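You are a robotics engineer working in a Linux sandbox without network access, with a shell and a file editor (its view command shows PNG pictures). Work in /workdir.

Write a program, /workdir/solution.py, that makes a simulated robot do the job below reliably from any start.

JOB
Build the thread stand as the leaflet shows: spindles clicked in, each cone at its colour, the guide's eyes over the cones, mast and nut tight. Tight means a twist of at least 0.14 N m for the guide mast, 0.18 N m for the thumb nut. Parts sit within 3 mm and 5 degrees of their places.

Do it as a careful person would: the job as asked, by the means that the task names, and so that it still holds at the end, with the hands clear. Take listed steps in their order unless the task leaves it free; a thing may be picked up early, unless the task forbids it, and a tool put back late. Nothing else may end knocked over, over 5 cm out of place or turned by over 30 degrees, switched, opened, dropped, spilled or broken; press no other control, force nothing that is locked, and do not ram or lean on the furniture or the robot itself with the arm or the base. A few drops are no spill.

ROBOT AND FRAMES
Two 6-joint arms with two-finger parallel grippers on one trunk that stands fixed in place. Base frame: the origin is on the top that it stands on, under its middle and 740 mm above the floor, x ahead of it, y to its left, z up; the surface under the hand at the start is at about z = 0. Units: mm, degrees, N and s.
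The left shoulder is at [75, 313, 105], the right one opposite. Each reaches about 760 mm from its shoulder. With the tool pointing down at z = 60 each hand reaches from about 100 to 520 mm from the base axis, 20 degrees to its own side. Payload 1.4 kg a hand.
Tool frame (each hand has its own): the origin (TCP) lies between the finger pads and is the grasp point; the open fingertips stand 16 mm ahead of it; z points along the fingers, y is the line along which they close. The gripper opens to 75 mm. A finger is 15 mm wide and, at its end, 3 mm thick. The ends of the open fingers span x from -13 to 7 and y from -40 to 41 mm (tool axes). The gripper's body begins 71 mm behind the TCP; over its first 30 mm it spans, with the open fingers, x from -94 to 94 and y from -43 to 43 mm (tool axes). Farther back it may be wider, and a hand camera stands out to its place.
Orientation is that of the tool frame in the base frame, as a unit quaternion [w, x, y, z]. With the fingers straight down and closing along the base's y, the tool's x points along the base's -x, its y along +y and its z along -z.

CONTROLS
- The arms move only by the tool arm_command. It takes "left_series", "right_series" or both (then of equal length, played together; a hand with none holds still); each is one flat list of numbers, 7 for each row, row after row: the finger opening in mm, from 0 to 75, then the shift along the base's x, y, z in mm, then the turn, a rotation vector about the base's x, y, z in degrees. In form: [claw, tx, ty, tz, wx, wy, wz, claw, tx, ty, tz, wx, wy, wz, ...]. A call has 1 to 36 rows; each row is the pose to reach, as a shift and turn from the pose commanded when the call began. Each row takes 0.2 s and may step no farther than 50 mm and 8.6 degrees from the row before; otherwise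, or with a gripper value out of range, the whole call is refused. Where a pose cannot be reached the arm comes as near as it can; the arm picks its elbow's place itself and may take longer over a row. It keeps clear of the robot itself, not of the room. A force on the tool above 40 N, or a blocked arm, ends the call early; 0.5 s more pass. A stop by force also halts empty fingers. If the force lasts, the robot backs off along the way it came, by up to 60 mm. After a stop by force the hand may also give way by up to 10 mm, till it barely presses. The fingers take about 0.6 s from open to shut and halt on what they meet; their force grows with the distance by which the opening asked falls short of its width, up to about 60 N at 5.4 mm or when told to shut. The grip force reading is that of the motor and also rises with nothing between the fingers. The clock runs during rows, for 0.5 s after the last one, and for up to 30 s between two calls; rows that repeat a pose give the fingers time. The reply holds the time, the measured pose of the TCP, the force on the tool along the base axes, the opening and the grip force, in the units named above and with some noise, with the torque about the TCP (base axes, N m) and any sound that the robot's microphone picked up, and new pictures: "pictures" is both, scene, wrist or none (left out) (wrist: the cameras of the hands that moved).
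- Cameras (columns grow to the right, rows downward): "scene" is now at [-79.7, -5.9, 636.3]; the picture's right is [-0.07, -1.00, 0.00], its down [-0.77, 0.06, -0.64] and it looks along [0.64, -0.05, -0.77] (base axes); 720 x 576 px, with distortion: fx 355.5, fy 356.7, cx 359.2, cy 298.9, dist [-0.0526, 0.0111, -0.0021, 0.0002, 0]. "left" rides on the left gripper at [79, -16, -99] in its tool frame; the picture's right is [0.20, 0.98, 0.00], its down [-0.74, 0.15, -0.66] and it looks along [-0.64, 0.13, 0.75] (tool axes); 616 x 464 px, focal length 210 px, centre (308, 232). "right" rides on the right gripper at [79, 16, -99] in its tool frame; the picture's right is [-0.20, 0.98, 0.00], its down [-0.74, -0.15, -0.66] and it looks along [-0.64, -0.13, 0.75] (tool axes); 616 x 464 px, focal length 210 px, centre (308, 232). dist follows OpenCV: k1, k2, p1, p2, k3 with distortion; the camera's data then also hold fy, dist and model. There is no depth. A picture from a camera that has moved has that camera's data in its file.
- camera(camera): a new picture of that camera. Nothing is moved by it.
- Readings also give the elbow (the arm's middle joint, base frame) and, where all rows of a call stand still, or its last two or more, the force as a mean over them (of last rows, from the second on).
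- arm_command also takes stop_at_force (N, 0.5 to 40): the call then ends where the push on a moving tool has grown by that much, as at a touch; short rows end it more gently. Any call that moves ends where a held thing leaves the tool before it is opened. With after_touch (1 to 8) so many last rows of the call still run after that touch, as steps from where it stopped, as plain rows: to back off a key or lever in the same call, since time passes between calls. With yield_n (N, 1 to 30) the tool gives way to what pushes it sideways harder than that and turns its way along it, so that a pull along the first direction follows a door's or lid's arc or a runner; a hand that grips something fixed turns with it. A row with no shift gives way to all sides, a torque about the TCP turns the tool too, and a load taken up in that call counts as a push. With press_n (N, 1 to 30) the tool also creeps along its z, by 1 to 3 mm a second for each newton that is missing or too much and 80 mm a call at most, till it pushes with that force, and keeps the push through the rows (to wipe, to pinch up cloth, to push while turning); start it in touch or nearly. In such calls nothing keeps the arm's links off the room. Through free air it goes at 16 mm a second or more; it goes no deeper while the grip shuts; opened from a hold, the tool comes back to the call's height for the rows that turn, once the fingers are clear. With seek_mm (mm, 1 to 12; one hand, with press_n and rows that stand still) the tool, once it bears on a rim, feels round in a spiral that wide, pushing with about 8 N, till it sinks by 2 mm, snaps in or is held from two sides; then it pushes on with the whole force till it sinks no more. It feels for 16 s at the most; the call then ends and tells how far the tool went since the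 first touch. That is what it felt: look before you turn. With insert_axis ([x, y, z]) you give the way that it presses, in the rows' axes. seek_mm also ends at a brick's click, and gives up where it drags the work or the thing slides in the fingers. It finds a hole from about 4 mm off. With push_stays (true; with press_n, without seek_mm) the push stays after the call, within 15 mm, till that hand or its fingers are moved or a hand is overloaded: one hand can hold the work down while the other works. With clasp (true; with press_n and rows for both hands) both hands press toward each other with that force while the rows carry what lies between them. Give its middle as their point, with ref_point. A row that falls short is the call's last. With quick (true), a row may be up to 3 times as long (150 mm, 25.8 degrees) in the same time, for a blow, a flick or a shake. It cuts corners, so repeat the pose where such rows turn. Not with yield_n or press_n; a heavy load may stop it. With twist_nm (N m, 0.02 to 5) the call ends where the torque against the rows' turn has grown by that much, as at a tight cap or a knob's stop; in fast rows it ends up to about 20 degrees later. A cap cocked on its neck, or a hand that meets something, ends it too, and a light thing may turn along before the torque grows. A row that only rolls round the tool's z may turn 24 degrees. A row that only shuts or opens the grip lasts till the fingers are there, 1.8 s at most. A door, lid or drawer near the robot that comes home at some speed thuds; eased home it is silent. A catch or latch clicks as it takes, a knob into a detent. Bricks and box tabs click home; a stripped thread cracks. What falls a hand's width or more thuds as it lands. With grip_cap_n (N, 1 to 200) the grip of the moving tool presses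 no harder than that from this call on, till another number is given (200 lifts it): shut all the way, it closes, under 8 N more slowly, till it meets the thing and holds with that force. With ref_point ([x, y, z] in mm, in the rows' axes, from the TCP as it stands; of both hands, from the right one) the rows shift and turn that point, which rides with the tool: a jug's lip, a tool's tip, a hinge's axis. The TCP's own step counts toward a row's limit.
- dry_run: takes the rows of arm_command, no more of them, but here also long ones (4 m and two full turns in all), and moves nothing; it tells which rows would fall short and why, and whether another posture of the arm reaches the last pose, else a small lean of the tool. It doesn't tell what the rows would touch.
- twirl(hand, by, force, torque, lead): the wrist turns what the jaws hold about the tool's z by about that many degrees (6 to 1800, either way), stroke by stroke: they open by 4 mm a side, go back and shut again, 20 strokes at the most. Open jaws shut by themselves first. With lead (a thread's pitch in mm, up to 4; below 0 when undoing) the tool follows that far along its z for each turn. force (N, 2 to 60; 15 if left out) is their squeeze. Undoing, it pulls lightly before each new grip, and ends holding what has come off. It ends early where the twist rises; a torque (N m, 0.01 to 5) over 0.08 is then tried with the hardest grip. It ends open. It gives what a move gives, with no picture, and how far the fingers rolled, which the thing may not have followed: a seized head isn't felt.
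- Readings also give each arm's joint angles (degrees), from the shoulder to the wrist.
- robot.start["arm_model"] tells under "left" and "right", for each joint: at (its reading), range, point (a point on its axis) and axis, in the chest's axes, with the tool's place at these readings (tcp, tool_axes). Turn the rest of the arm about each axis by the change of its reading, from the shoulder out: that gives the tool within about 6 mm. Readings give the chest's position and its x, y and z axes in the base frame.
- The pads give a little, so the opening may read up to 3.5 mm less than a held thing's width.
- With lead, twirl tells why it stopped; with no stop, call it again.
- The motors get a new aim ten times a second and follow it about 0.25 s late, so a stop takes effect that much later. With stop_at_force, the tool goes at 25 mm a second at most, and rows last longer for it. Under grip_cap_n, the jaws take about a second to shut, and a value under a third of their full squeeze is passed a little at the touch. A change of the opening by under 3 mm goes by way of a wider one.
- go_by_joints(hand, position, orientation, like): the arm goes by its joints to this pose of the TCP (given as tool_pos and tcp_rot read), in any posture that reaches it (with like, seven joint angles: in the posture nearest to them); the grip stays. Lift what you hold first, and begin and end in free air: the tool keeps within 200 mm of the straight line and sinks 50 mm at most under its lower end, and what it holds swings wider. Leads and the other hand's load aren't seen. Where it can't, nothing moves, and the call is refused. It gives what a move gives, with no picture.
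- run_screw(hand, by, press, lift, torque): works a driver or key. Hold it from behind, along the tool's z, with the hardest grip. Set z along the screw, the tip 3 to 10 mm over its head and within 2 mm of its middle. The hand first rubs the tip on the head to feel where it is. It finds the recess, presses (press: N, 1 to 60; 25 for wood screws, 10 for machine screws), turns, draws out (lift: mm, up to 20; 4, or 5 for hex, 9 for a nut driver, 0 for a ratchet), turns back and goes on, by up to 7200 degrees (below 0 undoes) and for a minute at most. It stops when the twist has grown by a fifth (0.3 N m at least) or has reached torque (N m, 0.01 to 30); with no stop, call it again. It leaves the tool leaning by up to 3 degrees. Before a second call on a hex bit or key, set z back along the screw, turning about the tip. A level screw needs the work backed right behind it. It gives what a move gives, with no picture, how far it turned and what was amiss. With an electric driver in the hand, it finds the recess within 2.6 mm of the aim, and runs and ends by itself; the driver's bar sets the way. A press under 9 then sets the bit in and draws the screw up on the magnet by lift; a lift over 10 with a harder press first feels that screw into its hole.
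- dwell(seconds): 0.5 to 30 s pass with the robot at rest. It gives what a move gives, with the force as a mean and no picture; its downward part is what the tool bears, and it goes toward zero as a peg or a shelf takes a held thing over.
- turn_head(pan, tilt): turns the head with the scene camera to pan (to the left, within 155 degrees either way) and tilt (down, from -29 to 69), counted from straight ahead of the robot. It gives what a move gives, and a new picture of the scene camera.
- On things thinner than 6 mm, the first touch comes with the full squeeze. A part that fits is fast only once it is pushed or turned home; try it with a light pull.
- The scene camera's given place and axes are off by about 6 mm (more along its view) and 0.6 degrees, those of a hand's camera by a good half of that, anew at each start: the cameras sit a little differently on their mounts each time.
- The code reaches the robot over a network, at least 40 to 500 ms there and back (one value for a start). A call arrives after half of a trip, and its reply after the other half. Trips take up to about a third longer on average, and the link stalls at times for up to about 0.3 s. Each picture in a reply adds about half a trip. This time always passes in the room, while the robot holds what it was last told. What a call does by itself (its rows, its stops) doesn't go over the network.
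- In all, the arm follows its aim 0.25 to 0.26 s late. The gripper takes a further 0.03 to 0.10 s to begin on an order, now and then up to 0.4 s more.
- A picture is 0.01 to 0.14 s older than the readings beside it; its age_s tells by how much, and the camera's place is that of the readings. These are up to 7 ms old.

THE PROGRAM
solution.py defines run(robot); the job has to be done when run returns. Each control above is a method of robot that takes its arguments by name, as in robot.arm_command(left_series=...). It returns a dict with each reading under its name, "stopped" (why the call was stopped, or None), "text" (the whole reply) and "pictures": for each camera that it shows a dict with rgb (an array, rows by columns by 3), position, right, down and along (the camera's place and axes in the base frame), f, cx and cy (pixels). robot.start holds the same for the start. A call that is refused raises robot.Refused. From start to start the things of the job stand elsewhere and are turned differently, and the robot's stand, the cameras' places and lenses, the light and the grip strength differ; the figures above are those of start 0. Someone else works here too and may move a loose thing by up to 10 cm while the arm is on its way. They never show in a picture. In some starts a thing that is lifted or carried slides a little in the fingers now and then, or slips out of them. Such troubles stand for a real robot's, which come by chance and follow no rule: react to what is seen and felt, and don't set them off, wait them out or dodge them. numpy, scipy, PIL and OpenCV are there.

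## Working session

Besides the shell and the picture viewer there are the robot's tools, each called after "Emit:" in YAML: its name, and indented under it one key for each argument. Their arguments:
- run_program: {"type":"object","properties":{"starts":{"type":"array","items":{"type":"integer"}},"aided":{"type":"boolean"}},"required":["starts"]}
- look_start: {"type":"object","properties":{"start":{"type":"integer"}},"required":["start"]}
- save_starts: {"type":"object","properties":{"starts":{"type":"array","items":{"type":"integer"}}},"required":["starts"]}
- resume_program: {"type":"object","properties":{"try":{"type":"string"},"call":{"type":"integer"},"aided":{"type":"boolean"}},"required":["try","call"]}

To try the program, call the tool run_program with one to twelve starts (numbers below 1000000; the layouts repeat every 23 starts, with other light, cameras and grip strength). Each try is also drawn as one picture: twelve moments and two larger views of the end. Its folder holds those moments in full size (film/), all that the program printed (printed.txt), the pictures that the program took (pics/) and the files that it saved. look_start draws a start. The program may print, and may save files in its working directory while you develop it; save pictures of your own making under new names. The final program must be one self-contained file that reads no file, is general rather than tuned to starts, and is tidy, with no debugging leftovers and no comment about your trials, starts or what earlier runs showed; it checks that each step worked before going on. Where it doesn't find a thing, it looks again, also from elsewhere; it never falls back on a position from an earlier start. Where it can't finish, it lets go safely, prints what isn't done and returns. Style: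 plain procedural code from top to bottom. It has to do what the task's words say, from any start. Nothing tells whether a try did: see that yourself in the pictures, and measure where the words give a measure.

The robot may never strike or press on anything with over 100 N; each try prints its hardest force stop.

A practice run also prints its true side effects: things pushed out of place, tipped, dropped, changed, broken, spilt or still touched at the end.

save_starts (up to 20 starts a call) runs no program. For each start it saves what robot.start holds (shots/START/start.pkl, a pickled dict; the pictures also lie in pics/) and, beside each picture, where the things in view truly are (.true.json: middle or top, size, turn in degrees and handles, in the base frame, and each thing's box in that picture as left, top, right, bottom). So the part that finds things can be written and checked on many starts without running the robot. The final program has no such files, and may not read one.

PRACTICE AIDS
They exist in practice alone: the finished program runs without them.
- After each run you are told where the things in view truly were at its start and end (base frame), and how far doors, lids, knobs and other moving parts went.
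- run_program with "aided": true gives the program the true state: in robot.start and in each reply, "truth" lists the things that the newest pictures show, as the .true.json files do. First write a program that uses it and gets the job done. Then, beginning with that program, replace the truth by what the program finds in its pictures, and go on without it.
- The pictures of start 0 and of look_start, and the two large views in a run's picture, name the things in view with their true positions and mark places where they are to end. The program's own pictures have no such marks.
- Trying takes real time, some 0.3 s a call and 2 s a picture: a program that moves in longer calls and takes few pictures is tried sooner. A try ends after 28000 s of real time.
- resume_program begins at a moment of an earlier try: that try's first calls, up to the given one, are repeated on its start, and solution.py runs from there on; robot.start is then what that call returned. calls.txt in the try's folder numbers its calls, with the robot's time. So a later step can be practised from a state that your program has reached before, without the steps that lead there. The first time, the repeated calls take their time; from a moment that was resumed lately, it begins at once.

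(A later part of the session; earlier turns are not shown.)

```bash
cd /workdir; cat src/p6*.py src/p7*.py
```

```text
# ------------------------------------------------------------------ looking

def snap(camera):
    return make_view(camera, act("camera", camera=camera)["pictures"][camera])


def looseness(name):
    """The modes in which a part may have slid or been nudged since the last look."""
    kind, holder, (place, axes) = PARTS[name]["kind"], PARTS[name]["holder"], own_pose(name)
    if holder in SIDE:
        swing, roll = 0.5 if kind == "spindle" and name not in LOST else 5, 4 if kind == "guide" else 0.5
        return np.c_[about(8 * UP - place, np.r_[0.7, 0.2, 0.7, np.array([roll, swing, roll]) * DEG]),
                     np.r_[4 * UP @ tool_pose(holder)[1], 0, 0, 0]]
    if holder:
        return about(PIN * UP, pose_spread(0, 0, 3 * (holder == "rack"), 4 * (kind == "guide")))
    return about(axes @ MIDDLE[kind], pose_spread(5, 0, 0, 4))


def dark_top(view, pose):
    """How clearly, from 0 to 1, a spindle's top shows here as it does between the fingers, where it mirrors their black."""
    light = lookup(view["tones"][None, ..., 0], 0, pixels_of(view, pose[0] + np.outer([101, 103, 104, 108, 109], pose[1][:, 2])))
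    return ramp(light[3:].mean() - max(light[:3].max(), -1.2), 0.1, 0.7)


def note_slide(view, name):
    """A held part may have slid far down in the fingers while its flanks look the same, so each height is tried."""
    part, pose, others, drops = PARTS[name], part_pose(name), standing_frusta(name, "plate", "rack"), np.arange(-10, 35, 2.5)
    root = about(tool_pose(part["holder"])[0] - pose[0], pose_spread(0.7, 1, 1, 1))
    fits = [fine_fit(view, part["kind"], raised(pose, -drop), others, root, np.zeros(6)) for drop in drops]
    merits = np.array([fit["snug"] + fit["score"] - 0.008 * norm(fit["guess"]) ** 2
                       + 0.25 * (part["kind"] == "spindle" and dark_top(view, fit["pose"]))
                       if fit and fit["share"] > 0.25 else 0 for fit in fits])
    if merits.max() > max(merits[abs(drops) < 3].max() + 0.13, 0.9):
        dbg("  SLIDE", name, drops[merits.argmax()], merits.max(), merits[abs(drops) < 3].max())
        down = -UP @ tool_pose(part["holder"])[1]
        part.update(pose=(part["pose"][0] + drops[merits.argmax()] * down, part["pose"][1]), close_ups=0)
        doubt(name, np.r_[2 * down, 0, 0, 0][:, None])


def note_swing(view, name):
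    """A nut on its side rests in two ways that look much alike, so once it is held, each tilt between the fingers is tried."""
    part, tool, others = PARTS[name], tool_pose(PARTS[name]["holder"]), standing_frusta(name)
    poses = [tipped(part["kind"], part_pose(name), np.r_[0, 0, 0, swing * DEG * tool[1][:, 1]]) for swing in (0, -12, 12, -28, 28)]
    roots = [about(pose[1] @ MIDDLE[part["kind"]], pose_spread(2.5, 2.5, 3, 3)) for pose in poses]
    fits = [best_fit(view, part["kind"], pose, others, root @ root.T) or dict(merit=0) for pose, root in zip(poses, roots)]
    best = max(fits, key=lambda fit: fit["merit"])
    if best["merit"] > max(fits[0]["merit"] + 0.15, 1.1):
        dbg("  SWING", name, [round(fit["merit"], 2) for fit in fits])
        set_part(name, part["kind"], chain(invert(tool), best["pose"]), pose_spread(1, 1, 2, 2), part["holder"])


def look(camera, *first, reach=np.inf):
    """Takes a picture and fits the named parts, then the others within reach. Returns the view with what it showed."""
    view = snap(camera)
    eye = camera_pose(view)[0]
    others = sorted((name for name in PARTS if name not in racked()), key=lambda name: (
        name != "plate", PARTS[name]["kind"] in ("spindle", "mast", "rack"), norm(part_pose(name)[0] - eye)))
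    view["seen"] = {}
    if held_by(camera) in first and not fallen(held_by(camera)):
        note_slide(view, held_by(camera))
    if held_by(camera) == "nut":
        note_swing(view, "nut")
    for name in [*first, *others]:
        if name not in view["seen"] and (name in first or norm(part_pose(name)[0] - eye) < reach):
            view["seen"][name] = measure(view, name, loose=looseness(name) * (name in first))
    dbg("  look", camera, " ".join(f"{n}:{'?YN'[[None, True, False].index(s)]}" + ("(" + view.get("fits", {}).get(n, "") + ")") * (n in first or s is False) for n, s in view["seen"].items() if s is not None or n in first))
    return view


def bearing(hand, place):
    return np.arctan2(place[1] - SHOULDER[hand][1], place[0] - SHOULDER[hand][0])


def tool_axes(yaw, tilt):
    """The tool pointing down, tilted toward the yaw's direction, with its fingers closing level."""
    return rot_z(yaw) @ rot_y(np.pi - tilt)


def facing(tool):
    """The yaw of a tool pose, as tool_axes takes it."""
    return np.arctan2(-tool[1][0, 1], tool[1][1, 1])


def viewpoint(hand, spot, aside, tilt, nearest, margin=35):
    """Joint angles from which the hand's camera sees a spot, from as near as there is room; None if there are none."""
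    room, axes = room_for(hand), tool_axes(bearing(hand, spot) + aside, tilt)
    for distance in range(nearest, 480, 25):
        joints = joints_for(hand, (spot - axes @ [55 - 0.26 * distance, 0, distance], axes))
        joints = np.clip(joints, JOINT_LOW + 4 * DEG, JOINT_HIGH - 4 * DEG)
        palm = forward(hand, joints)[0] - forward(hand, joints)[1] @ TOOL - SHOULDER[hand]
        if room(joints) > margin and abs(joints[0]) < 100 * DEG and palm @ rot_z(joints[0])[:, 0] > 70:
            return joints
    return None


def survey():
    """Parks the arms and looks over the table until the plate and all parts are found."""
    for hand in SIDE:
        park(hand)
    for pan in (5, 30, -20, 5):
        if pan != ROBOT["pan"]:
            act("turn_head", pan=pan, tilt=55)
            ROBOT["pan"] = pan
        view = look("scene")
        if view["seen"].get("plate") or find_plate(view):
            if not TABLE_ENDS:
                find_table(view)
            if "leaflet" not in BOXES:
                find_leaflet(view)
            find_missing(view, missing())
            if not missing() and pan == 5:
                return
    if "plate" not in PARTS:
        raise Trouble("the base plate is not in sight")


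def glance():
    """Sees whether the loose parts are still where they were."""
    view = snap("scene")
    gone = [name for name, part in PARTS.items() if not part["holder"] and measure(view, name, 0.35, learn=False) is False]
    dbg("  glance", gone)
    find_missing(view, gone)


def look_at(spot, aside, nearest, *first):
    """Looks at a spot with the nearer hand's camera, or else with the other's. Returns the view, or None."""
    for hand in sorted(SIDE, key=lambda hand: abs(norm(spot - SHOULDER[hand]) - 330)):
        park(OTHER[hand])
        ARMS[hand]["grip"] = 75.0
        for tilt in (15, 35):
            joints = viewpoint(hand, spot, aside * DEG, tilt * DEG, nearest, 20 + nearest / 10)
            if joints is not None:
                travel(hand, joints)
                return look(hand, *first, reach=2 * nearest + 150)
    return None


def examine(name):
    """Looks at a part that has turned up again from the three sides that show it best, to tell for sure how it lies."""
    kind, others, options, views = PARTS[name]["kind"], standing_frusta(name), [], []
    spot, skin = middle_of(kind, part_pose(name)), placed(part_pose(name), SKIN[kind])[:, :3]
    for hand in SIDE:
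        park(hand)
        ARMS[hand]["grip"] = 75.0
    for hand, aside, tilt in itertools.product(SIDE, range(-80, 81, 40), (15, 40)):
        joints = viewpoint(hand, spot, aside * DEG, tilt * DEG, 85 if kind in ("mast", "guide") else 50, 25)
        if joints is not None:
            eye = chain(pose_at(hand, joints), MOUNT[hand])[0]
            options.append([blocked(eye, skin, others, 0).mean() + norm(eye - spot) / 500, hand, joints, (eye - spot) / norm(eye - spot)])
    for _ in options[:3]:
        _, hand, joints, side = min(options, key=lambda option: option[0])
        for option in options:
            option[0] += 0.6 * np.exp(-norm(option[3] - side) ** 2 / 0.3)
        park(OTHER[hand])
        travel(hand, joints)
        views.append(look(hand, reach=400))
    PARTS[name]["misses"] = 1
    if views:
        locate(name, views, 70 + 60 * (kind == "spindle"))
    PARTS[name]["unsure"] = False
    if PARTS[name]["misses"]:
        forget(name)
        EMPTY_SPOTS.append(spot)


def seek(names):
    """Looks with the hands' cameras till these parts are found: where they were last known, and then all over the table."""
    spots = [spot_of(name) if name in PARTS else LOST[name] for name in names if name in PARTS or name in LOST]
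    spots += [np.array([x, y, 0.0]) for x, y in ((210, 300), (130, 490), (130, 110), (520, 330), (130, -110), (210, -300),
                                                 (130, -490), (520, 50), (330, 580), (520, -250), (330, -520))]
    for spot in spots:
        view = look_at(spot, 0, 130) if set(names) & set(missing()) and within_table(spot, 0) else None
        if view:
            find_missing(view, missing())
    SOUGHT_IN_VAIN.extend(set(names) & set(missing()))


def calibrate(hand):
    """Looks at the known parts from several postures, which tells the arm's and the camera's errors."""
    places = np.array([part_pose(name)[0] for name in PARTS])
    own = places[np.argsort(norm(places - SHOULDER[hand] - [300, 0, 0], axis=1))[:6]].mean(0)
    plate = part_pose("plate")[0]
    park(OTHER[hand])
    for spot, aside, tilt, nearest in ((plate, 0, 40, 330), (plate, 50, 35, 260), (own, 55, 30, 220),
                                       (own, -55, 30, 170), (own, 0, 15, 120), (plate, -55, 25, 120), (plate, 10, 10, 90)):
        joints = viewpoint(hand, spot, aside * SIDE[hand] * DEG, tilt * DEG, nearest, 30 + nearest / 8)
        if joints is not None:
            travel(hand, joints)
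            view = look(hand, "plate", reach=600)
            if any(view["seen"].values()):
                find_missing(view, [name for name in missing() if name not in PARTS])


# ------------------------------------------------------------------ choosing how to hold a part

# For each kind: the (height, width) at which the fingers can hold it, the usual one first and the thinnest last;
# how deep they reach past its axis; how far they rise with it; and the tool's handiest tilt in degrees.
GRIPS = {
    "mast": dict(holds=[(155, 28), (110, 14), (60, 14), (184, 5)], depth=4, rise=60, tilt=45),
    "spindle": dict(holds=[(84, 12), (55, 12), (26, 12)], depth=6, rise=50, tilt=25),
    "pad": dict(holds=[(8, 56)], depth=0, rise=35, tilt=30),
    "adapter": dict(holds=[(9, 35), (25, 30)], depth=0, rise=50, tilt=30),
    "guide": dict(holds=[(10, 31.5)], depth=1, rise=35, tilt=35),
    "nut": dict(holds=[(18, 30)], depth=2, rise=40, tilt=45),
    **{colour: dict(holds=[(80, 44), (45, 49), (101, 25)], depth=4, rise=55, tilt=35) for colour in COLOURS},
}
RELEASE_LEANS_DEG = {"mast": [0, 91], "spindle": [90, 60], "pad": [0], "adapter": [0, 99, 120], "guide": [0, 70, 180],
                     "nut": [0, 90, 102], **{colour: [0, 94.5] for colour in COLOURS}}
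SPINS = np.arange(0, 360, 15) * DEG
QUARTERS = np.arange(4) * np.pi / 2
NO_PLAN = dict(cost=np.inf)


def spun(pose, angle):
    return pose[0], pose[1] @ rot_z(angle)


def fallen(name):
    return lean(part_pose(name)) > 30 * DEG


def grips_for(kind, all_round=False):
    """Poses of the tool in the frame of a part that it grips, each with what speaks against it.

    For a part that has fallen over they go all round it, at all its holds, and there are shallower ones.
    """
    usual, found = GRIPS[kind], []
    for rank, (height, _) in enumerate(usual["holds"] if all_round else usual["holds"][:1]):
        for tilt in range(-180, 180, 10 if rank else 5) if all_round else range(-40, 81, 10):
            for depth in {usual["depth"], 0} if all_round and kind in ("spindle", "nut") else [usual["depth"]]:
                for spin in (-15, 0, 15) if kind == "guide" else [0]:
                    axes = tool_axes(spin * DEG, tilt * DEG)
                    grip = height * UP - axes @ [1.5 - 0.7 * depth, 0, 11.5 - depth], axes
                    against = (min(((tilt - usual["tilt"]) / 30) ** 2, 5) + 0.4 * np.clip(abs(tilt) - 55, 0, 20) * (kind in ("mast", "nut"))
                               + 0.3 * (usual["depth"] - depth) + 15 * rank)
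                    if gaps_to(placed(grip, BODY_BALLS), (FRUSTA[kind], []))[:-1].min() > 4:
                        found.append((grip, against))
    return found


def hold_of(kind, grip):
    """The height and width of a part where a grip holds it."""
    height = (grip[0] + 9 * grip[1][:, 2])[2]
    return min(GRIPS[kind]["holds"], key=lambda hold: abs(hold[0] - height))


def opening_for(kind, grip, spare):
    return min(hold_of(kind, grip)[1] + spare, 75)


def stance_cost(hand, pose, opening, rise, world, leeway=0.0):
    """How awkward and tight a tool pose is, with the way straight up from it; infinite where it won't do even with some leeway.

    A pose at which a grip has failed before costs more.
    """
    palm = pose[0] - pose[1] @ TOOL - SHOULDER[hand]
    if norm(palm[:2]) < 60 or joint_margin(inverse(hand, pose)) < -8 * DEG:
        return np.inf
    stops = [joints_for(hand, raised(pose, height)) for height in (rise, 0)]
    margin = min(map(joint_margin, stops))
    if margin < (1.5 - 0.5 * leeway) * DEG or abs(stops[1][0]) > 115 * DEG:
        return np.inf
    balls = [arm_balls(hand, joints, opening) for joints in np.linspace(*stops, int(rise / 70) + 2)]
    body = gaps_to(np.vstack([group for groups in balls for group in groups[1:4]]), world)
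    if body.min() < 4 - leeway:
        return np.inf
    body = np.r_[body, upper_arm_room(balls[-1][0], world), min(self_room(hand, joints, opening) for joints in stops)]
    fingers = gaps_to(np.vstack([groups[4] for groups in balls]), world)
    if min(body.min() - 4, fingers.min() + 2, fingers[:len(world[0])].min() - 0.5) < -leeway:
        return np.inf
    failures = sum(norm(place - pose[0]) < 15 and norm(axes - pose[1]) < 0.5 for place, axes in ARMS[hand]["failed"])
    return (8 * np.exp(-body / 8).sum() + 4 * np.exp(-fingers[:len(world[0])] / 4).sum() + 3 * np.exp(-margin / (6 * DEG))
            + 0.4 * (stops[1][4] ** 2 + stops[1][5] ** 2) + 2 * np.exp((60 - norm(palm[:2])) / 15) + 2 * failures)


def best_spin(hand, pose, grip, spins, opening, rise, world, leeway=0.0, slant=0.15):
    """The cheapest stance at a part in this pose, of those spun round its axis in which the fingers close about level: cost and spin."""
    tools = [(chain(spun(pose, spin), grip), spin) for spin in spins]
    return min([(stance_cost(hand, tool, opening, rise, world, leeway) + 10 * abs(tool[1][2, 1]), spin) for tool, spin in tools
                if abs(tool[1][2, 1]) < slant and tool[1][2, 2] < 0.1], default=(np.inf, 0.0))


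def seat_on(base, place, entry=0.0, stop=0.0, axes=np.eye(3)):
    """A place on the plate or, with None, the table. A part meets its pin or hole at the height entry and is let go at stop."""
    return dict(base=base, pose=(np.array(place, float), axes), entry=entry, stop=stop, fast=False)


def seat_pose(seat, height=0.0, spin=0.0):
    return raised(spun(chain(frame_of(seat["base"]), seat["pose"]), spin), height)


def place_cost(hand, kind, grip, seat, world, leeway=0.0):
    """The cost of setting a part that is so gripped on a seat, and the spin that the part is to have there."""
    return best_spin(hand, seat_pose(seat, seat["stop"]), grip, QUARTERS if kind == "guide" and seat["base"] else SPINS,
                     opening_for(kind, grip, 14), max(seat["entry"] - seat["stop"] + 15, GRIPS[kind]["rise"] - 10), world, leeway)


def endings(kind, seat, grips, world):
    """For each hand and grip, the plan to set a part that is already so held on a seat."""
    return [dict(hand=hand, grip=grip, seat=seat,
                 cost=against * (1 if seat["base"] else 0.2) + place_cost(hand, kind, grip, seat, world)[0])
            for hand in SIDE for grip, against in grips]


def best_pick(name, pose, plans, world, best=NO_PLAN, cramped=False):
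    """The cheapest of these plans once the part's being picked up at a pose is counted in, if it beats the best so far.

    Where it may be cramped, the fingers may also open less and close aslant.
    """
    kind = PARTS[name]["kind"]
    for spare, against in ((22, 0), (10, 5))[:1 + cramped]:
        for plan in sorted(plans, key=lambda plan: plan["cost"]):
            if plan["cost"] + against < best["cost"]:
                opening = opening_for(kind, plan["grip"], spare)
                cost, spin = best_spin(plan["hand"], pose, plan["grip"], QUARTERS if kind == "guide" else SPINS,
                                       opening, GRIPS[kind]["rise"], world, slant=0.6 if cramped else 0.15)
                if plan["cost"] + cost + against < best["cost"]:
                    best = dict(plan, name=name, cost=plan["cost"] + cost + against, opening=opening,
                                grip=chain((np.zeros(3), rot_z(spin)), plan["grip"]))
    return best


def stopovers(name, leans_deg, *near):
    """Seats on the table for a part so leaning: for each way it may point, some roomy spots well apart, best near these points."""
    kind, world, found = PARTS[name]["kind"], surroundings(name), []
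    balls = balls_along(0 * UP, 2 * MIDDLE[kind], norm(SKIN[kind][:, :2], axis=1).max(), 40)
    grid = np.mgrid[130:480:20, -440:560:20, 0:1].reshape(3, -1).T.astype(float)
    grid = grid[within_table(grid, 110)]
    reach = np.min([norm((grid - SHOULDER[hand])[:, :2], axis=1) for hand in SIDE], 0)
    detour = sum(norm(grid - point, axis=1) for point in near) + 3 * np.maximum(250 - reach, 0)
    for lean_deg in leans_deg:
        for yaw in range(0, 360, 60 if lean_deg % 180 else 360):
            (place, axes), spots = standing_on(kind, 0 * UP, rot_z(yaw * DEG) @ rot_y(lean_deg * DEG)), []
            room = np.array([gaps_to(placed((place + spot, axes), balls), world)[:-1].min() for spot in grid])
            rank = detour + 8 * np.maximum(70 - room, 0)
            for index in np.argsort(rank):
                if room[index] > 22 and len(spots) < (4 if lean_deg else 7) and all(norm(grid[index] - spot) > 100 for spot in spots):
                    spots.append(grid[index])
                    found.append((rank[index], seat_on(None, place + grid[index], axes=axes)))
    return [seat for _, seat in sorted(found, key=lambda entry: entry[0])]


def relay(name, seat, grips, world, best):
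    """The first move of the cheapest way to a seat by up to three stopovers, if that beats the best plan so far."""
    kind, pose = PARTS[name]["kind"], part_pose(name)
    leans_deg = RELEASE_LEANS_DEG[kind][:None if fallen(name) or kind == "spindle" else 1]
    stops, onward = stopovers(name, leans_deg, pose[0], seat_pose(seat)[0]), endings(kind, seat, grips, world)
    for count in range(3):
        if best["cost"] < 9 + 10 * count:
            break
        plans = onward
        for stop in stops:
            rest = resting(kind, stop["pose"])
            cost = best_pick(name, rest, plans, world, best)["cost"] + 4 + 10 * abs(lean(rest) - lean(stop["pose"]))
            if cost < best["cost"]:
                stop["endings"] = stop.get("endings") or endings(kind, stop, grips, world)
                onward = [dict(new, cost=new["cost"] + cost) if new["cost"] + cost < old["cost"] else old
                          for old, new in zip(onward, stop["endings"])]
        best = best_pick(name, pose, onward, world, best, name in LOST)
    return best


def next_move(names, seat, *ignored):
    """The plan for one of these like parts: straight to the seat, or first to a handier place or posture on the table."""
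    kind, best = PARTS[names[0]]["kind"], NO_PLAN
    grips = grips_for(kind, any(map(fallen, names)))
    plans = endings(kind, seat, grips, surroundings(*names[:len(names) == 1], *ignored))
    for name in names:
        best = best_pick(name, part_pose(name), plans, surroundings(name, *ignored), best, name in LOST)
    for count, name in enumerate(names):
        if best["cost"] > 9 + 6 * count:
            best = relay(name, seat, grips_for(kind, fallen(name) or kind == "spindle"), surroundings(name, *ignored), best)
    return best


def clearing_move(name, seat):
    """The plan to move aside a loose part that keeps the hands from this one."""
    loose = [other for other, part in PARTS.items() if part["kind"] in GRIPS and not part["holder"] and other != name]
    wish = next_move([name], seat, *loose)

    def hindrance(other, pose):
        return stance_cost(wish["hand"], chain(part_pose(name), wish["grip"]), wish["opening"], 50,
                           (np.vstack([frusta_at(PARTS[other]["kind"], pose), POSTS]), []))
    if loose and wish is not NO_PLAN:
        other = max(loose, key=lambda other: hindrance(other, part_pose(other)))
        for stop in sorted(stopovers(other, RESTING_LEANS_DEG[PARTS[other]["kind"]][:1], part_pose(other)[0]),
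                           key=lambda stop: np.round(hindrance(other, stop["pose"]), 1)):
            plan = next_move([other], stop)
            if plan is not NO_PLAN:
                return plan
    return NO_PLAN


def hardest_first(seats):
    """Orders pairs of kind and seat so that the ones which their neighbours would hinder most come first."""
    frusta, boxes = surroundings()

    def cost(kind, seat):
        world = np.vstack([frusta_at(other, seat_pose(place)) for other, place in seats if place is not seat] + [frusta]), boxes
        return min(plan["cost"] for plan in endings(kind, seat, grips_for(kind), world))
    return sorted(seats, key=lambda pair: -cost(*pair)) if len(seats) > 1 else seats
```

```bash
cd /workdir; cat src/p5*.py src/p2*.py
```

```text
# ------------------------------------------------------------------ room to move

WALL = (np.array([850.0, 0, 400]), np.eye(3)), np.array([100.0, 1500, 500])
KEEP_OFF = np.c_[POSTS[:, :6], [(85, 65, 35), (300, 24, 24)] + [(108, 58, 58)] * 2 + [(58, 38, 36)] * 4]


def skin_of(kind):
    """Points on a part's surface, as balls without size."""
    points = []
    for row in FRUSTA[kind]:
        across = np.linalg.svd(row[None, 3:6])[2][1:]
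        for share in np.linspace(0, 1, int(row[6] / 30) + 2):
            radius = row[7] + share * (row[8] - row[7])
            points.append(row[:3] + share * row[6] * row[3:6] + radius * ring(radius, 14)[::1 + 2 * (radius < 9), :2] @ across)
    return np.pad(np.vstack(points), ((0, 0), (0, 1)))


SKIN = {kind: skin_of(kind) for kind in SHAPES}


def held_by(hand):
    return next((name for name, part in PARTS.items() if part["holder"] == hand), None)


def surroundings(*without):
    """What an arm has to keep clear of: frusta and boxes."""
    boxes = [WALL, *BOXES.values()]
    if "plate" in PARTS:
        boxes.append((raised(part_pose("plate"), -PLATE_TOP / 2), np.array([PLATE_HALF, PLATE_HALF, PLATE_TOP / 2])))
    if "rack" in PARTS:
        boxes.append((raised(part_pose("rack"), -RACK_TOP / 2), RACK_HALF))
    return standing_frusta("rack", *without), boxes


def gaps_to(balls, world):
    """The least gap between the balls and each frustum, each box and, last, the table."""
    (frusta, boxes), centres = world, balls[:, :3]
    feet, axis, length = frusta[:, :3], frusta[:, 3:6], frusta[:, 6]
    level = centres @ axis.T - (feet * axis).sum(1)
    radial = np.sqrt(abs((centres ** 2).sum(1)[:, None] - 2 * centres @ feet.T + (feet ** 2).sum(1) - level ** 2))
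    out = radial - frusta[:, 7] - (frusta[:, 8] - frusta[:, 7]) * np.clip(level / length, 0, 1)
    over = np.maximum(-level, level - length)
    gaps = [np.where((out > 0) & (over > 0), np.sqrt(out ** 2 + over ** 2), np.maximum(out, over))]
    for (middle, axes), half in boxes:
        beyond = abs((centres - middle) @ axes) - half
        gaps.append(norm(np.maximum(beyond, 0), axis=1) + np.minimum(beyond.max(1), 0))
    return (np.column_stack(gaps + [centres[:, 2]]) - balls[:, 3:]).min(0)


def self_room(hand, joints, gap):
    """A measure like a gap that falls to zero where the robot would no longer let the arm come nearer to its body."""
    (upper, fore, wrist, tool), (body, fingers) = links(hand, joints), hand_balls(hand, gap)
    body[body[:, 0] < 0, 3] += 10
    outer = np.vstack([placed(wrist, LINK_BALLS[2]), placed(tool, np.vstack([body, fingers]))])
    every = np.vstack([outer, placed(fore, LINK_BALLS[1]), placed(upper, LINK_BALLS[0][-2:])])
    own = np.array([[*upper[0], *upper[1][:, 2], UPPER_ARM[2], 36, 16]])
    return 3 * (min(gaps_to(every, (KEEP_OFF, []))[:-1].min(), gaps_to(outer, (own, []))[0]) - 11)


def upper_arm_room(balls, world):
    return gaps_to(balls, (world[0][:-len(POSTS)], world[1])).min() - 8


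def room_for(hand):
    """A function that tells the least gap around this arm and its load, for any joint angles."""
    held, other, gap = held_by(hand), ARMS[OTHER[hand]], max(ARMS[hand]["gap"], ARMS[hand]["grip"])
    frusta, boxes = surroundings(held)
    balls = np.vstack(arm_balls(OTHER[hand], other["joints"], other["gap"]))
    balls = np.vstack([balls[balls[:, 3] > 15], balls[balls[:, 3] <= 15][::8] + [0, 0, 0, 14]])
    drums = np.c_[balls[:, :3] - balls[:, 3:] * UP, np.tile(UP, (len(balls), 1)), balls[:, 3:] * [2, 1, 1]]
    world = np.vstack([drums, frusta]), boxes
    load = placed(own_pose(held), SKIN[PARTS[held]["kind"]]) if held else np.zeros((0, 4))

    def room(joints):
        upper, *rest = arm_balls(hand, joints, gap)
        return min(gaps_to(np.vstack(rest + [placed(pose_at(hand, joints), load)]), world).min(),
                   upper_arm_room(upper, world), self_room(hand, joints, gap))
    return room


# ------------------------------------------------------------------ moving the arms

ROBOT = {}
STIFFNESS = np.array([80.0, 80, 80, 40, 10, 10])
FRICTION = np.array([0.4, 0.5, 0.45, 0.5, 0.75, 0.7]) * DEG
LOAD_FRICTION = np.array([0, 0.07, 0.07, 0.35, 0.3, 0]) * DEG
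PARKED = {hand: np.array([140 * side, 28, 45, 80, 0, 0]) * DEG for hand, side in SIDE.items()}
FOLDED = np.array([-12, 78, 72, 0, 0]) * DEG
JOINT_SETS = np.array(list(np.ndindex(*[2] * 6))[1:], bool)


class Trouble(Exception):
    """A step did not go as it should."""


def act(control, **arguments):
    try:
        reply = getattr(ROBOT["robot"], control)(**arguments)
    except ROBOT["robot"].Refused as refusal:
        raise Trouble(f"the robot refused a call: {refusal}")
    note_reply(reply)
    ROBOT["heard"] += "".join(line for line in reply["text"].splitlines() if line.startswith("heard"))
    return reply


def start_arms(robot):
    ROBOT.update(robot=robot, heard="", pan=None)
    note_reply(robot.start)
    for arm in ARMS.values():
        arm.update(command=arm["joints"], grip=75.0, width=0.0, ease=np.zeros(6), friction=np.ones(6), failed=[])


def stride(hand, first, second):
    """The step between two sets of joint angles, in full rows."""
    (a, a_axes), (b, b_axes) = forward(hand, first), forward(hand, second)
    angle = np.arccos(min((np.sum(a_axes * b_axes) - 1) / 2, 1))
    return max(norm(b - a) / 48, angle / (8.3 * DEG), abs(second - first).max() / (12 * DEG))


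def play(hand, commands, **options):
    """Sends joint commands as rows of tool poses."""
    arm = ARMS[hand]
    rows = [arm["command"]]
    for command in commands:
        length = stride(hand, rows[-1], command)
        rows += list(np.linspace(rows[-1], command, 2 if length < 1 else int(1.5 * length) + 2)[1:])
    for first in range(1, len(rows), 36):
        start, series = forward(hand, rows[first - 1]), []
        for command in rows[first:first + 36]:
            place, axes = forward(hand, command)
            series += [arm["grip"], *(place - start[0]), *(turn_vector(axes @ start[1].T) / DEG)]
        reply = act("arm_command", **{hand + "_series": [float(number) for number in series]}, **options)
        arm["command"] = command
        if reply["stopped"]:
            take_stand(hand, arm["joints"])
            if "twist_nm" in options and "torque" in reply["stopped"]:
                break
            raise Trouble(f"the {hand} arm was stopped: {reply['stopped']}")
        if "out of reach" in reply["text"]:
            take_stand(hand, arm["joints"])
            if stride(hand, command, arm["joints"]) > 1:
                raise Trouble(f"the {hand} arm can't get there")
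            return play(hand, rows[first + 36:], **options) if rows[first + 36:] else reply
    return reply


def take_stand(hand, joints):
    """Sets the commanded pose outright, as rows only ever add to it."""
    ARMS[hand]["command"] = joints
    place, axes = forward(hand, joints)
    try:
        act("go_by_joints", hand=hand, position=place.tolist(),
            orientation=np.roll(Rotation.from_matrix(axes).as_quat(), 1).tolist())
    except Trouble:
        pass


def set_grip(hand, opening, force=200):
    ARMS[hand]["grip"] = opening
    play(hand, [ARMS[hand]["command"]], grip_cap_n=force)


def leads(hand, joints, changes):
    """How far the commands must run ahead of joints that move by these changes, to overcome their friction."""
    arm = ARMS[hand]
    friction = arm["friction"] * (FRICTION + LOAD_FRICTION * abs(weight_torques(joints)))
    return arm["ease"] + friction * np.clip(changes / (0.003 * DEG), -1, 1)


def led(hand, path):
    """The commands that take the joints along a path."""
    changes = np.diff([ARMS[hand]["joints"], *path], axis=0)
    return [joints + leads(hand, joints, change) for joints, change in zip(path, changes)]


def follow(hand, path, learn=True):
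    """Leads the joints along a path, a point a row, and leaves them at ease. In free air it learns their friction."""
    arm, commands = ARMS[hand], led(hand, path)
    rest = path[-1] + arm["ease"]
    play(hand, commands + [commands[-1]] * 2 + [rest])
    if learn and abs(path[-1] - arm["joints"]).max() < 3 * DEG:
        way = np.sign(commands[-1] - rest) * (abs(commands[-1] - rest) > 0.2 * DEG)
        short = np.clip(path[-1] - arm["joints"], -DEG, DEG) * abs(way)
        arm["ease"] = np.clip(arm["ease"] + 0.45 * short, -2 * DEG, 2 * DEG)
        arm["friction"] = np.clip(arm["friction"] + 0.12 * way * short / DEG, 0.5, 2)


def paced(hand, points, speed):
    """Points along a path, one for each row, at a share of the full speed and with gentle ends."""
    along = np.cumsum([0] + [stride(hand, a, b) + 1e-6 for a, b in zip(points, points[1:])])
    count, steps = 0, np.zeros(1)
    while steps.sum() < along[-1]:
        count += 1
        steps = np.minimum(np.minimum(0.3 * np.arange(1, count + 1), 0.07 * np.arange(count, 0, -1) ** 1.7), 0.93 * speed)
    stops = np.cumsum(steps) / steps.sum() * along[-1]
    return np.transpose([np.interp(stops, along, column) for column in np.transpose(points)])


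def straight(hand, goal, speed=0.5):
    """The path that takes the tool straight to a pose."""
    place, axes = tool_pose(hand)
    shift, spin = goal[0] - place, turn_vector(goal[1] @ axes.T)
    points = [joints_for(hand, (place + share * shift, turn(share * spin) @ axes)) for share in np.linspace(0, 1, 9)]
    return paced(hand, np.clip(points, JOINT_LOW, JOINT_HIGH), speed)


def lifted(hand, joints, height):
    """The arm raised by a height, with the tool swung outward as far as the wrist needs for that, and the palm kept off the shoulder's axis."""
    (place, axes), (outward, across, _) = raised(forward(hand, joints), height), rot_z(joints[0]).T
    nearest = min((place - axes @ TOOL - SHOULDER[hand]) @ outward, 70)
    for swing in np.arange(0, 90, 2) * DEG:
        swung = turn(-swing * across) @ axes
        short = max(nearest - (place - swung @ TOOL - SHOULDER[hand]) @ outward, 0)
        found = inverse(hand, (place + short * outward, swung))
        if found[3] <= max(JOINT_HIGH[3] - 2 * DEG, joints[3] + 1e-6) and found[2] >= min(32 * DEG, joints[2] - 1e-6):
            break
    return np.clip(found, JOINT_LOW, JOINT_HIGH)


def joined(hand, corners):
    """Closely spaced joint angles along the straight lines between some."""
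    return [joints for a, b in zip(corners, corners[1:]) for joints in np.linspace(a, b, int(2 * stride(hand, a, b)) + 3)]


def travel(hand, goal):
    """Goes up, across and down to these joint angles, no higher than the things on the way ask for, or a tall one that is missing.

    To and from its parking place the arm swings round folded, since what stands beside the table is not known.
    """
    room, ends, best = room_for(hand), (ARMS[hand]["joints"], goal), (-np.inf, None)
    least = [min(room(end), 14) - 4 for end in ends]
    swings = [end[0] * SIDE[hand] / DEG for end in ends]
    via = [np.r_[np.clip(swing, 85, 118) * DEG * SIDE[hand], FOLDED] for swing in swings if max(swings) > 120]
    for level in range(240 if set(missing()) & {"mast", "rack", *COLOURS} else 0, 481, 40):
        rises = [max(level - forward(hand, end)[0][2], 0) for end in ends]
        legs = [[lifted(hand, end, height) for height in np.linspace(0, rise, int(rise / 25) + 2)]
                for end, rise in zip(ends, rises)]
        across = joined(hand, [legs[0][-1], *via, legs[1][-1]])
        spare = min([min(map(room, across)) - 28] + [2 * (min(map(room, leg)) - low) for leg, low in zip(legs, least)])
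        if spare > best[0] + 1:
            best = spare, legs[0] + across + legs[1][::-1]
        if spare > 0:
            break
    dbg("  travel", hand, level, best[0])
    if best[0] < -22:
        raise Trouble(f"there is no clear way for the {hand} arm")
    ARMS[hand]["ease"] *= 0.5
    follow(hand, paced(hand, best[1], 1.0), learn=False)
    take_stand(hand, ARMS[hand]["command"])


def parked(hand):
    return abs(ARMS[hand]["joints"] - PARKED[hand]).max() < 5 * DEG


def park(hand):
    if not parked(hand):
        travel(hand, PARKED[hand])


def park_high(hand):
    """Parks an arm by a way that passes over anything that may stand on the table."""
    joints = ARMS[hand]["joints"]
    corners = [lifted(hand, joints, height) for height in range(0, 181, 30)]
    corners += [np.r_[joints[0], FOLDED], np.r_[0.8 * PARKED[hand][0], FOLDED], PARKED[hand]]
    follow(hand, paced(hand, joined(hand, corners), 1.0), learn=False)
    take_stand(hand, ARMS[hand]["command"])


def jacobian(hand, joints, point):
    """How a point that rides with the tool shifts, and how the tool turns, with each joint."""
    back = invert(pose_at(hand, joints))
    moves = [chain(pose_at(hand, joints + 1e-5 * unit), back) for unit in np.eye(6)]
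    return np.transpose([np.r_[place + axes @ point - point, axes[2, 1], axes[0, 2], axes[1, 0]]
                         for place, axes in moves]) / 1e-5


def nudge(hand, point, miss, allowed):
    """Takes out a small miss (shift, turn) at a point with as few joints as will do, since each one that moves adds scatter."""
    rates, miss = allowed @ jacobian(hand, ARMS[hand]["joints"], point), allowed @ miss
    options = []
    for chosen in JOINT_SETS:
        change = np.zeros(6)
        change[chosen] = np.linalg.solve(rates[:, chosen].T @ rates[:, chosen] + np.eye(chosen.sum()) / (3 * DEG) ** 2,
                                         rates[:, chosen].T @ miss)
        options.append((norm(miss - rates @ change) ** 2 + norm(0.08 * DEG * rates[:, chosen]) ** 2, change))
    change = min(options, key=lambda option: option[0])[1]
    slack = np.clip(ARMS[hand]["slack"] + change / (0.1 * DEG), -1, 1) - ARMS[hand]["slack"]
    follow(hand, (ARMS[hand]["joints"] + change - 0.7 * value(hand)[12:18] * slack)[None])


def pushing(hand, joints, point, force, torque=(0, 0, 0)):
    """What to add to the joint commands so that the tool exerts a force (N) and a torque (N m) at a point."""
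    return jacobian(hand, joints, point).T @ np.r_[np.divide(force, 1000), torque] / STIFFNESS


def relax(hand):
    play(hand, [ARMS[hand]["joints"] + ARMS[hand]["ease"]])


# ------------------------------------------------------------------ what is believed

BELIEF = {"mean": np.zeros(0), "cov": np.zeros((0, 0)), "slots": {}}
PARTS = {}
LOST = {}
ARMS = {}
ARM_SPREAD = np.r_[np.array([1.0, 1.2, 1.5, 2.5, 3.0, 2.0]) * DEG,        # zero error of each joint
                   np.array([0, 0.04, 0.04, 0.20, 0.6, 0]) * DEG,         # its give for each N m
                   np.array([0.06, 0.03, 0.02, 0.04, 0.06, 0.06]) * DEG,  # its play
                   2, 2, 6, np.full(3, 0.35 * DEG),                       # the camera's seat
                   3, 3, 3, np.array([1.2, 1.2, 0.1]) * DEG]              # the arm's footing
ARM_MEAN = np.r_[np.zeros(6), np.array([0, 0.06, 0.02, 0.35, 1.2, 0]) * DEG,
                 np.array([-0.13, -0.04, 0, -0.03, -0.06, -0.09]) * DEG, np.zeros(12)]
POSTURE_SPREAD = np.array([0.08, 0.1, 0.1, 0.2, 0.2, 0.15]) * DEG


def believe(name, spread, mean=0.0):
    """Starts the unknowns of this name afresh, independent of all others."""
    if name not in BELIEF["slots"]:
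        BELIEF["slots"][name] = len(BELIEF["mean"]) + np.arange(len(spread))
        BELIEF["mean"] = np.pad(BELIEF["mean"], (0, len(spread)))
        BELIEF["cov"] = np.pad(BELIEF["cov"], (0, len(spread)))
    slot = BELIEF["slots"][name]
    BELIEF["mean"][slot] = mean
    BELIEF["cov"][slot] = BELIEF["cov"][:, slot] = 0
    BELIEF["cov"][slot, slot] = np.square(spread)


def doubt(name, modes, keep=1.0):
    """Widens the belief in some unknowns; each column of modes is one way in which they may have changed."""
    slot = BELIEF["slots"][name]
    BELIEF["mean"][slot] *= keep
    BELIEF["cov"][slot] *= keep
    BELIEF["cov"][:, slot] *= keep
    BELIEF["cov"][np.ix_(slot, slot)] += modes @ modes.T


def value(name):
    return BELIEF["mean"][BELIEF["slots"][name]]


def pose_spread(sideways, height, tilt_deg, yaw_deg):
    return np.array([sideways, sideways, height, tilt_deg * DEG, tilt_deg * DEG, yaw_deg * DEG])


def about(pivot, spread):
    """The modes of a pose that may shift, and turn about a pivot that is given from its origin."""
    modes = np.eye(6)
    modes[:3, 3:] = np.cross(pivot, np.eye(3)).T
    return modes * spread


def start_belief():
    BELIEF.update(mean=np.zeros(0), cov=np.zeros((0, 0)), slots={})
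    PARTS.clear()
    LOST.clear()
    believe("scene", np.r_[3.5, 3.5, 9, np.full(3, 0.45 * DEG)])
    for hand in SIDE:
        believe(hand, ARM_SPREAD, ARM_MEAN)
        believe(hand + " posture", POSTURE_SPREAD)
        ARMS[hand] = dict(joints=None, slack=np.zeros(6), gap=75.0)


def note_joints(hand, joints):
    """Takes in a new reading: the play shifts sides, and what held for the last posture fades."""
    arm = ARMS[hand]
    if arm["joints"] is not None:
        change = joints - arm["joints"]
        arm["slack"] = np.clip(arm["slack"] + change / (0.2 * DEG), -1, 1)
        keep = np.exp(-norm(change) / (40 * DEG) - 0.05 * min(norm(change) / DEG, 1))
        doubt(hand + " posture", np.diag(POSTURE_SPREAD) * np.sqrt(1 - keep ** 2), keep)
    arm["joints"] = joints


def note_reply(reply):
    for hand, side in SIDE.items():
        if hand + "_tool_pos" in reply:
            read = np.delete(reply[hand + "_joint angles"], 2) - [0, 0, 0, 0, 90, 0]
            by_joints = forward(hand, read * [-side, 1, 1, 1, -side, -side] * DEG)[1]
            axes = Rotation.from_quat(np.roll(reply[hand + "_tcp_rot"], -1)).as_matrix()
            axes = turn(0.3 * turn_vector(by_joints @ axes.T)) @ axes
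            note_joints(hand, inverse(hand, (np.array(reply[hand + "_tool_pos"], float), axes)))
            ARMS[hand].update(gap=reply[hand + "_finger_gap"], force=np.array(reply[hand + "_wrist_force"]),
                              torque=np.array(reply[hand + "_wrist_torque"]))


def joint_error(hand, joints):
    """How far the links truly stand from what the motors read."""
    errors = value(hand)
    return (errors[:6] + errors[6:12] * weight_torques(joints) + errors[12:18] * ARMS[hand]["slack"]
            + value(hand + " posture"))


def footing(hand):
    error = value(hand)[24:]
    axes = turn(error[3:])
    return SHOULDER[hand] + error[:3] - axes @ SHOULDER[hand], axes


def pose_at(hand, joints):
    """Where the tool truly is when the motors read these angles."""
    return chain(footing(hand), forward(hand, joints + joint_error(hand, joints)))


def joints_for(hand, pose):
    """What the motors read when the tool truly is at this pose."""
    joints = inverse(hand, chain(invert(footing(hand)), pose))
    return joints - joint_error(hand, joints - joint_error(hand, joints))


def tool_pose(hand):
    return pose_at(hand, ARMS[hand]["joints"])


def arm_balls(hand, joints, gap):
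    """Balls that fill the upper arm, forearm, wrist, gripper and fingers: five arrays in the base frame."""
    foot = footing(hand)
    poses = [chain(foot, pose) for pose in links(hand, joints + joint_error(hand, joints))]
    return [placed(pose, balls) for pose, balls in zip(poses + poses[3:], LINK_BALLS + hand_balls(hand, gap))]


def camera_seat(hand):
    error = value(hand)[18:24]
    return chain(MOUNT[hand], (error[:3], turn(error[3:])))


def camera_pose(view):
    name = view["camera"]
    if name == "scene":
        return chain(view["given"], (value(name)[:3], turn(value(name)[3:])))
    return chain(pose_at(name, view["joints"]), camera_seat(name))


def set_part(name, kind, pose, spread, holder=None, pivot=0.0):
    """Puts a part at a pose in the base frame, or in the frame of the hand, plate or rack that holds it."""
    PARTS.setdefault(name, {}).update(kind=kind, pose=pose, holder=holder, misses=0, close_ups=0, unsure=False)
    believe(name, np.zeros(6))
    doubt(name, about(pose[1] @ (pivot * UP), spread))


def spot_of(name):
    """The point of the table under a part's middle."""
    return middle_of(PARTS[name]["kind"], part_pose(name)) * [1, 1, 0]


def forget(name):
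    """The part is no longer where it was; only that place is kept, to search around it."""
    LOST[name] = spot_of(name)
    del PARTS[name]


def racked():
    """The spindles that have not left the rack."""
    return [name for name in RACK_HOLES if (PARTS[name]["holder"] == "rack" if name in PARTS else name not in LOST)]


def own_pose(name):
    (place, axes), error = PARTS[name]["pose"], value(name)
    return place + error[:3], turn(error[3:]) @ axes


def frame_of(holder):
    if holder is None:
        return np.zeros(3), np.eye(3)
    return tool_pose(holder) if holder in SIDE else part_pose(holder)


def part_pose(name):
    return chain(frame_of(PARTS[name]["holder"]), own_pose(name))


def sensitivity(pose_of, names):
    """How a pose (shift, turn) depends on the unknowns of these parts, arms and cameras."""
    base = pose_of()
    rows = np.zeros((6, len(BELIEF["mean"])))
    names = [name for name in names if name]
    for name in set(names + [hand + " posture" for hand in names if hand in SIDE]):
        for index in BELIEF["slots"][name]:
            BELIEF["mean"][index] += 1e-4
            place, axes = pose_of()
            BELIEF["mean"][index] -= 1e-4
            change = axes @ base[1].T
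            rows[:, index] = np.r_[place - base[0], change[2, 1], change[0, 2], change[1, 0]] / 1e-4
    return rows


def hand_over(name, holder):
    """From now on the part rides with this hand or the plate or, with None, stays where it is."""
    def pose_of():
        return chain(invert(frame_of(holder)), part_pose(name))
    slot = BELIEF["slots"][name]
    mapping = np.eye(len(BELIEF["mean"]))
    mapping[slot] = sensitivity(pose_of, [name, holder, PARTS[name]["holder"]])
    PARTS[name].update(pose=pose_of(), holder=holder, close_ups=0)
    BELIEF["mean"][slot] = 0
    BELIEF["cov"] = mapping @ BELIEF["cov"] @ mapping.T


def fuse(rows, information, pull):
    """The Kalman step for a measurement of rows @ unknowns, given in information form."""
    cross = BELIEF["cov"] @ rows.T
    gain = cross @ np.linalg.inv(np.eye(len(rows)) + information @ rows @ cross)
    BELIEF["mean"] += gain @ pull
    cov = BELIEF["cov"] - gain @ information @ cross.T
    BELIEF["cov"] = (cov + cov.T) / 2
```

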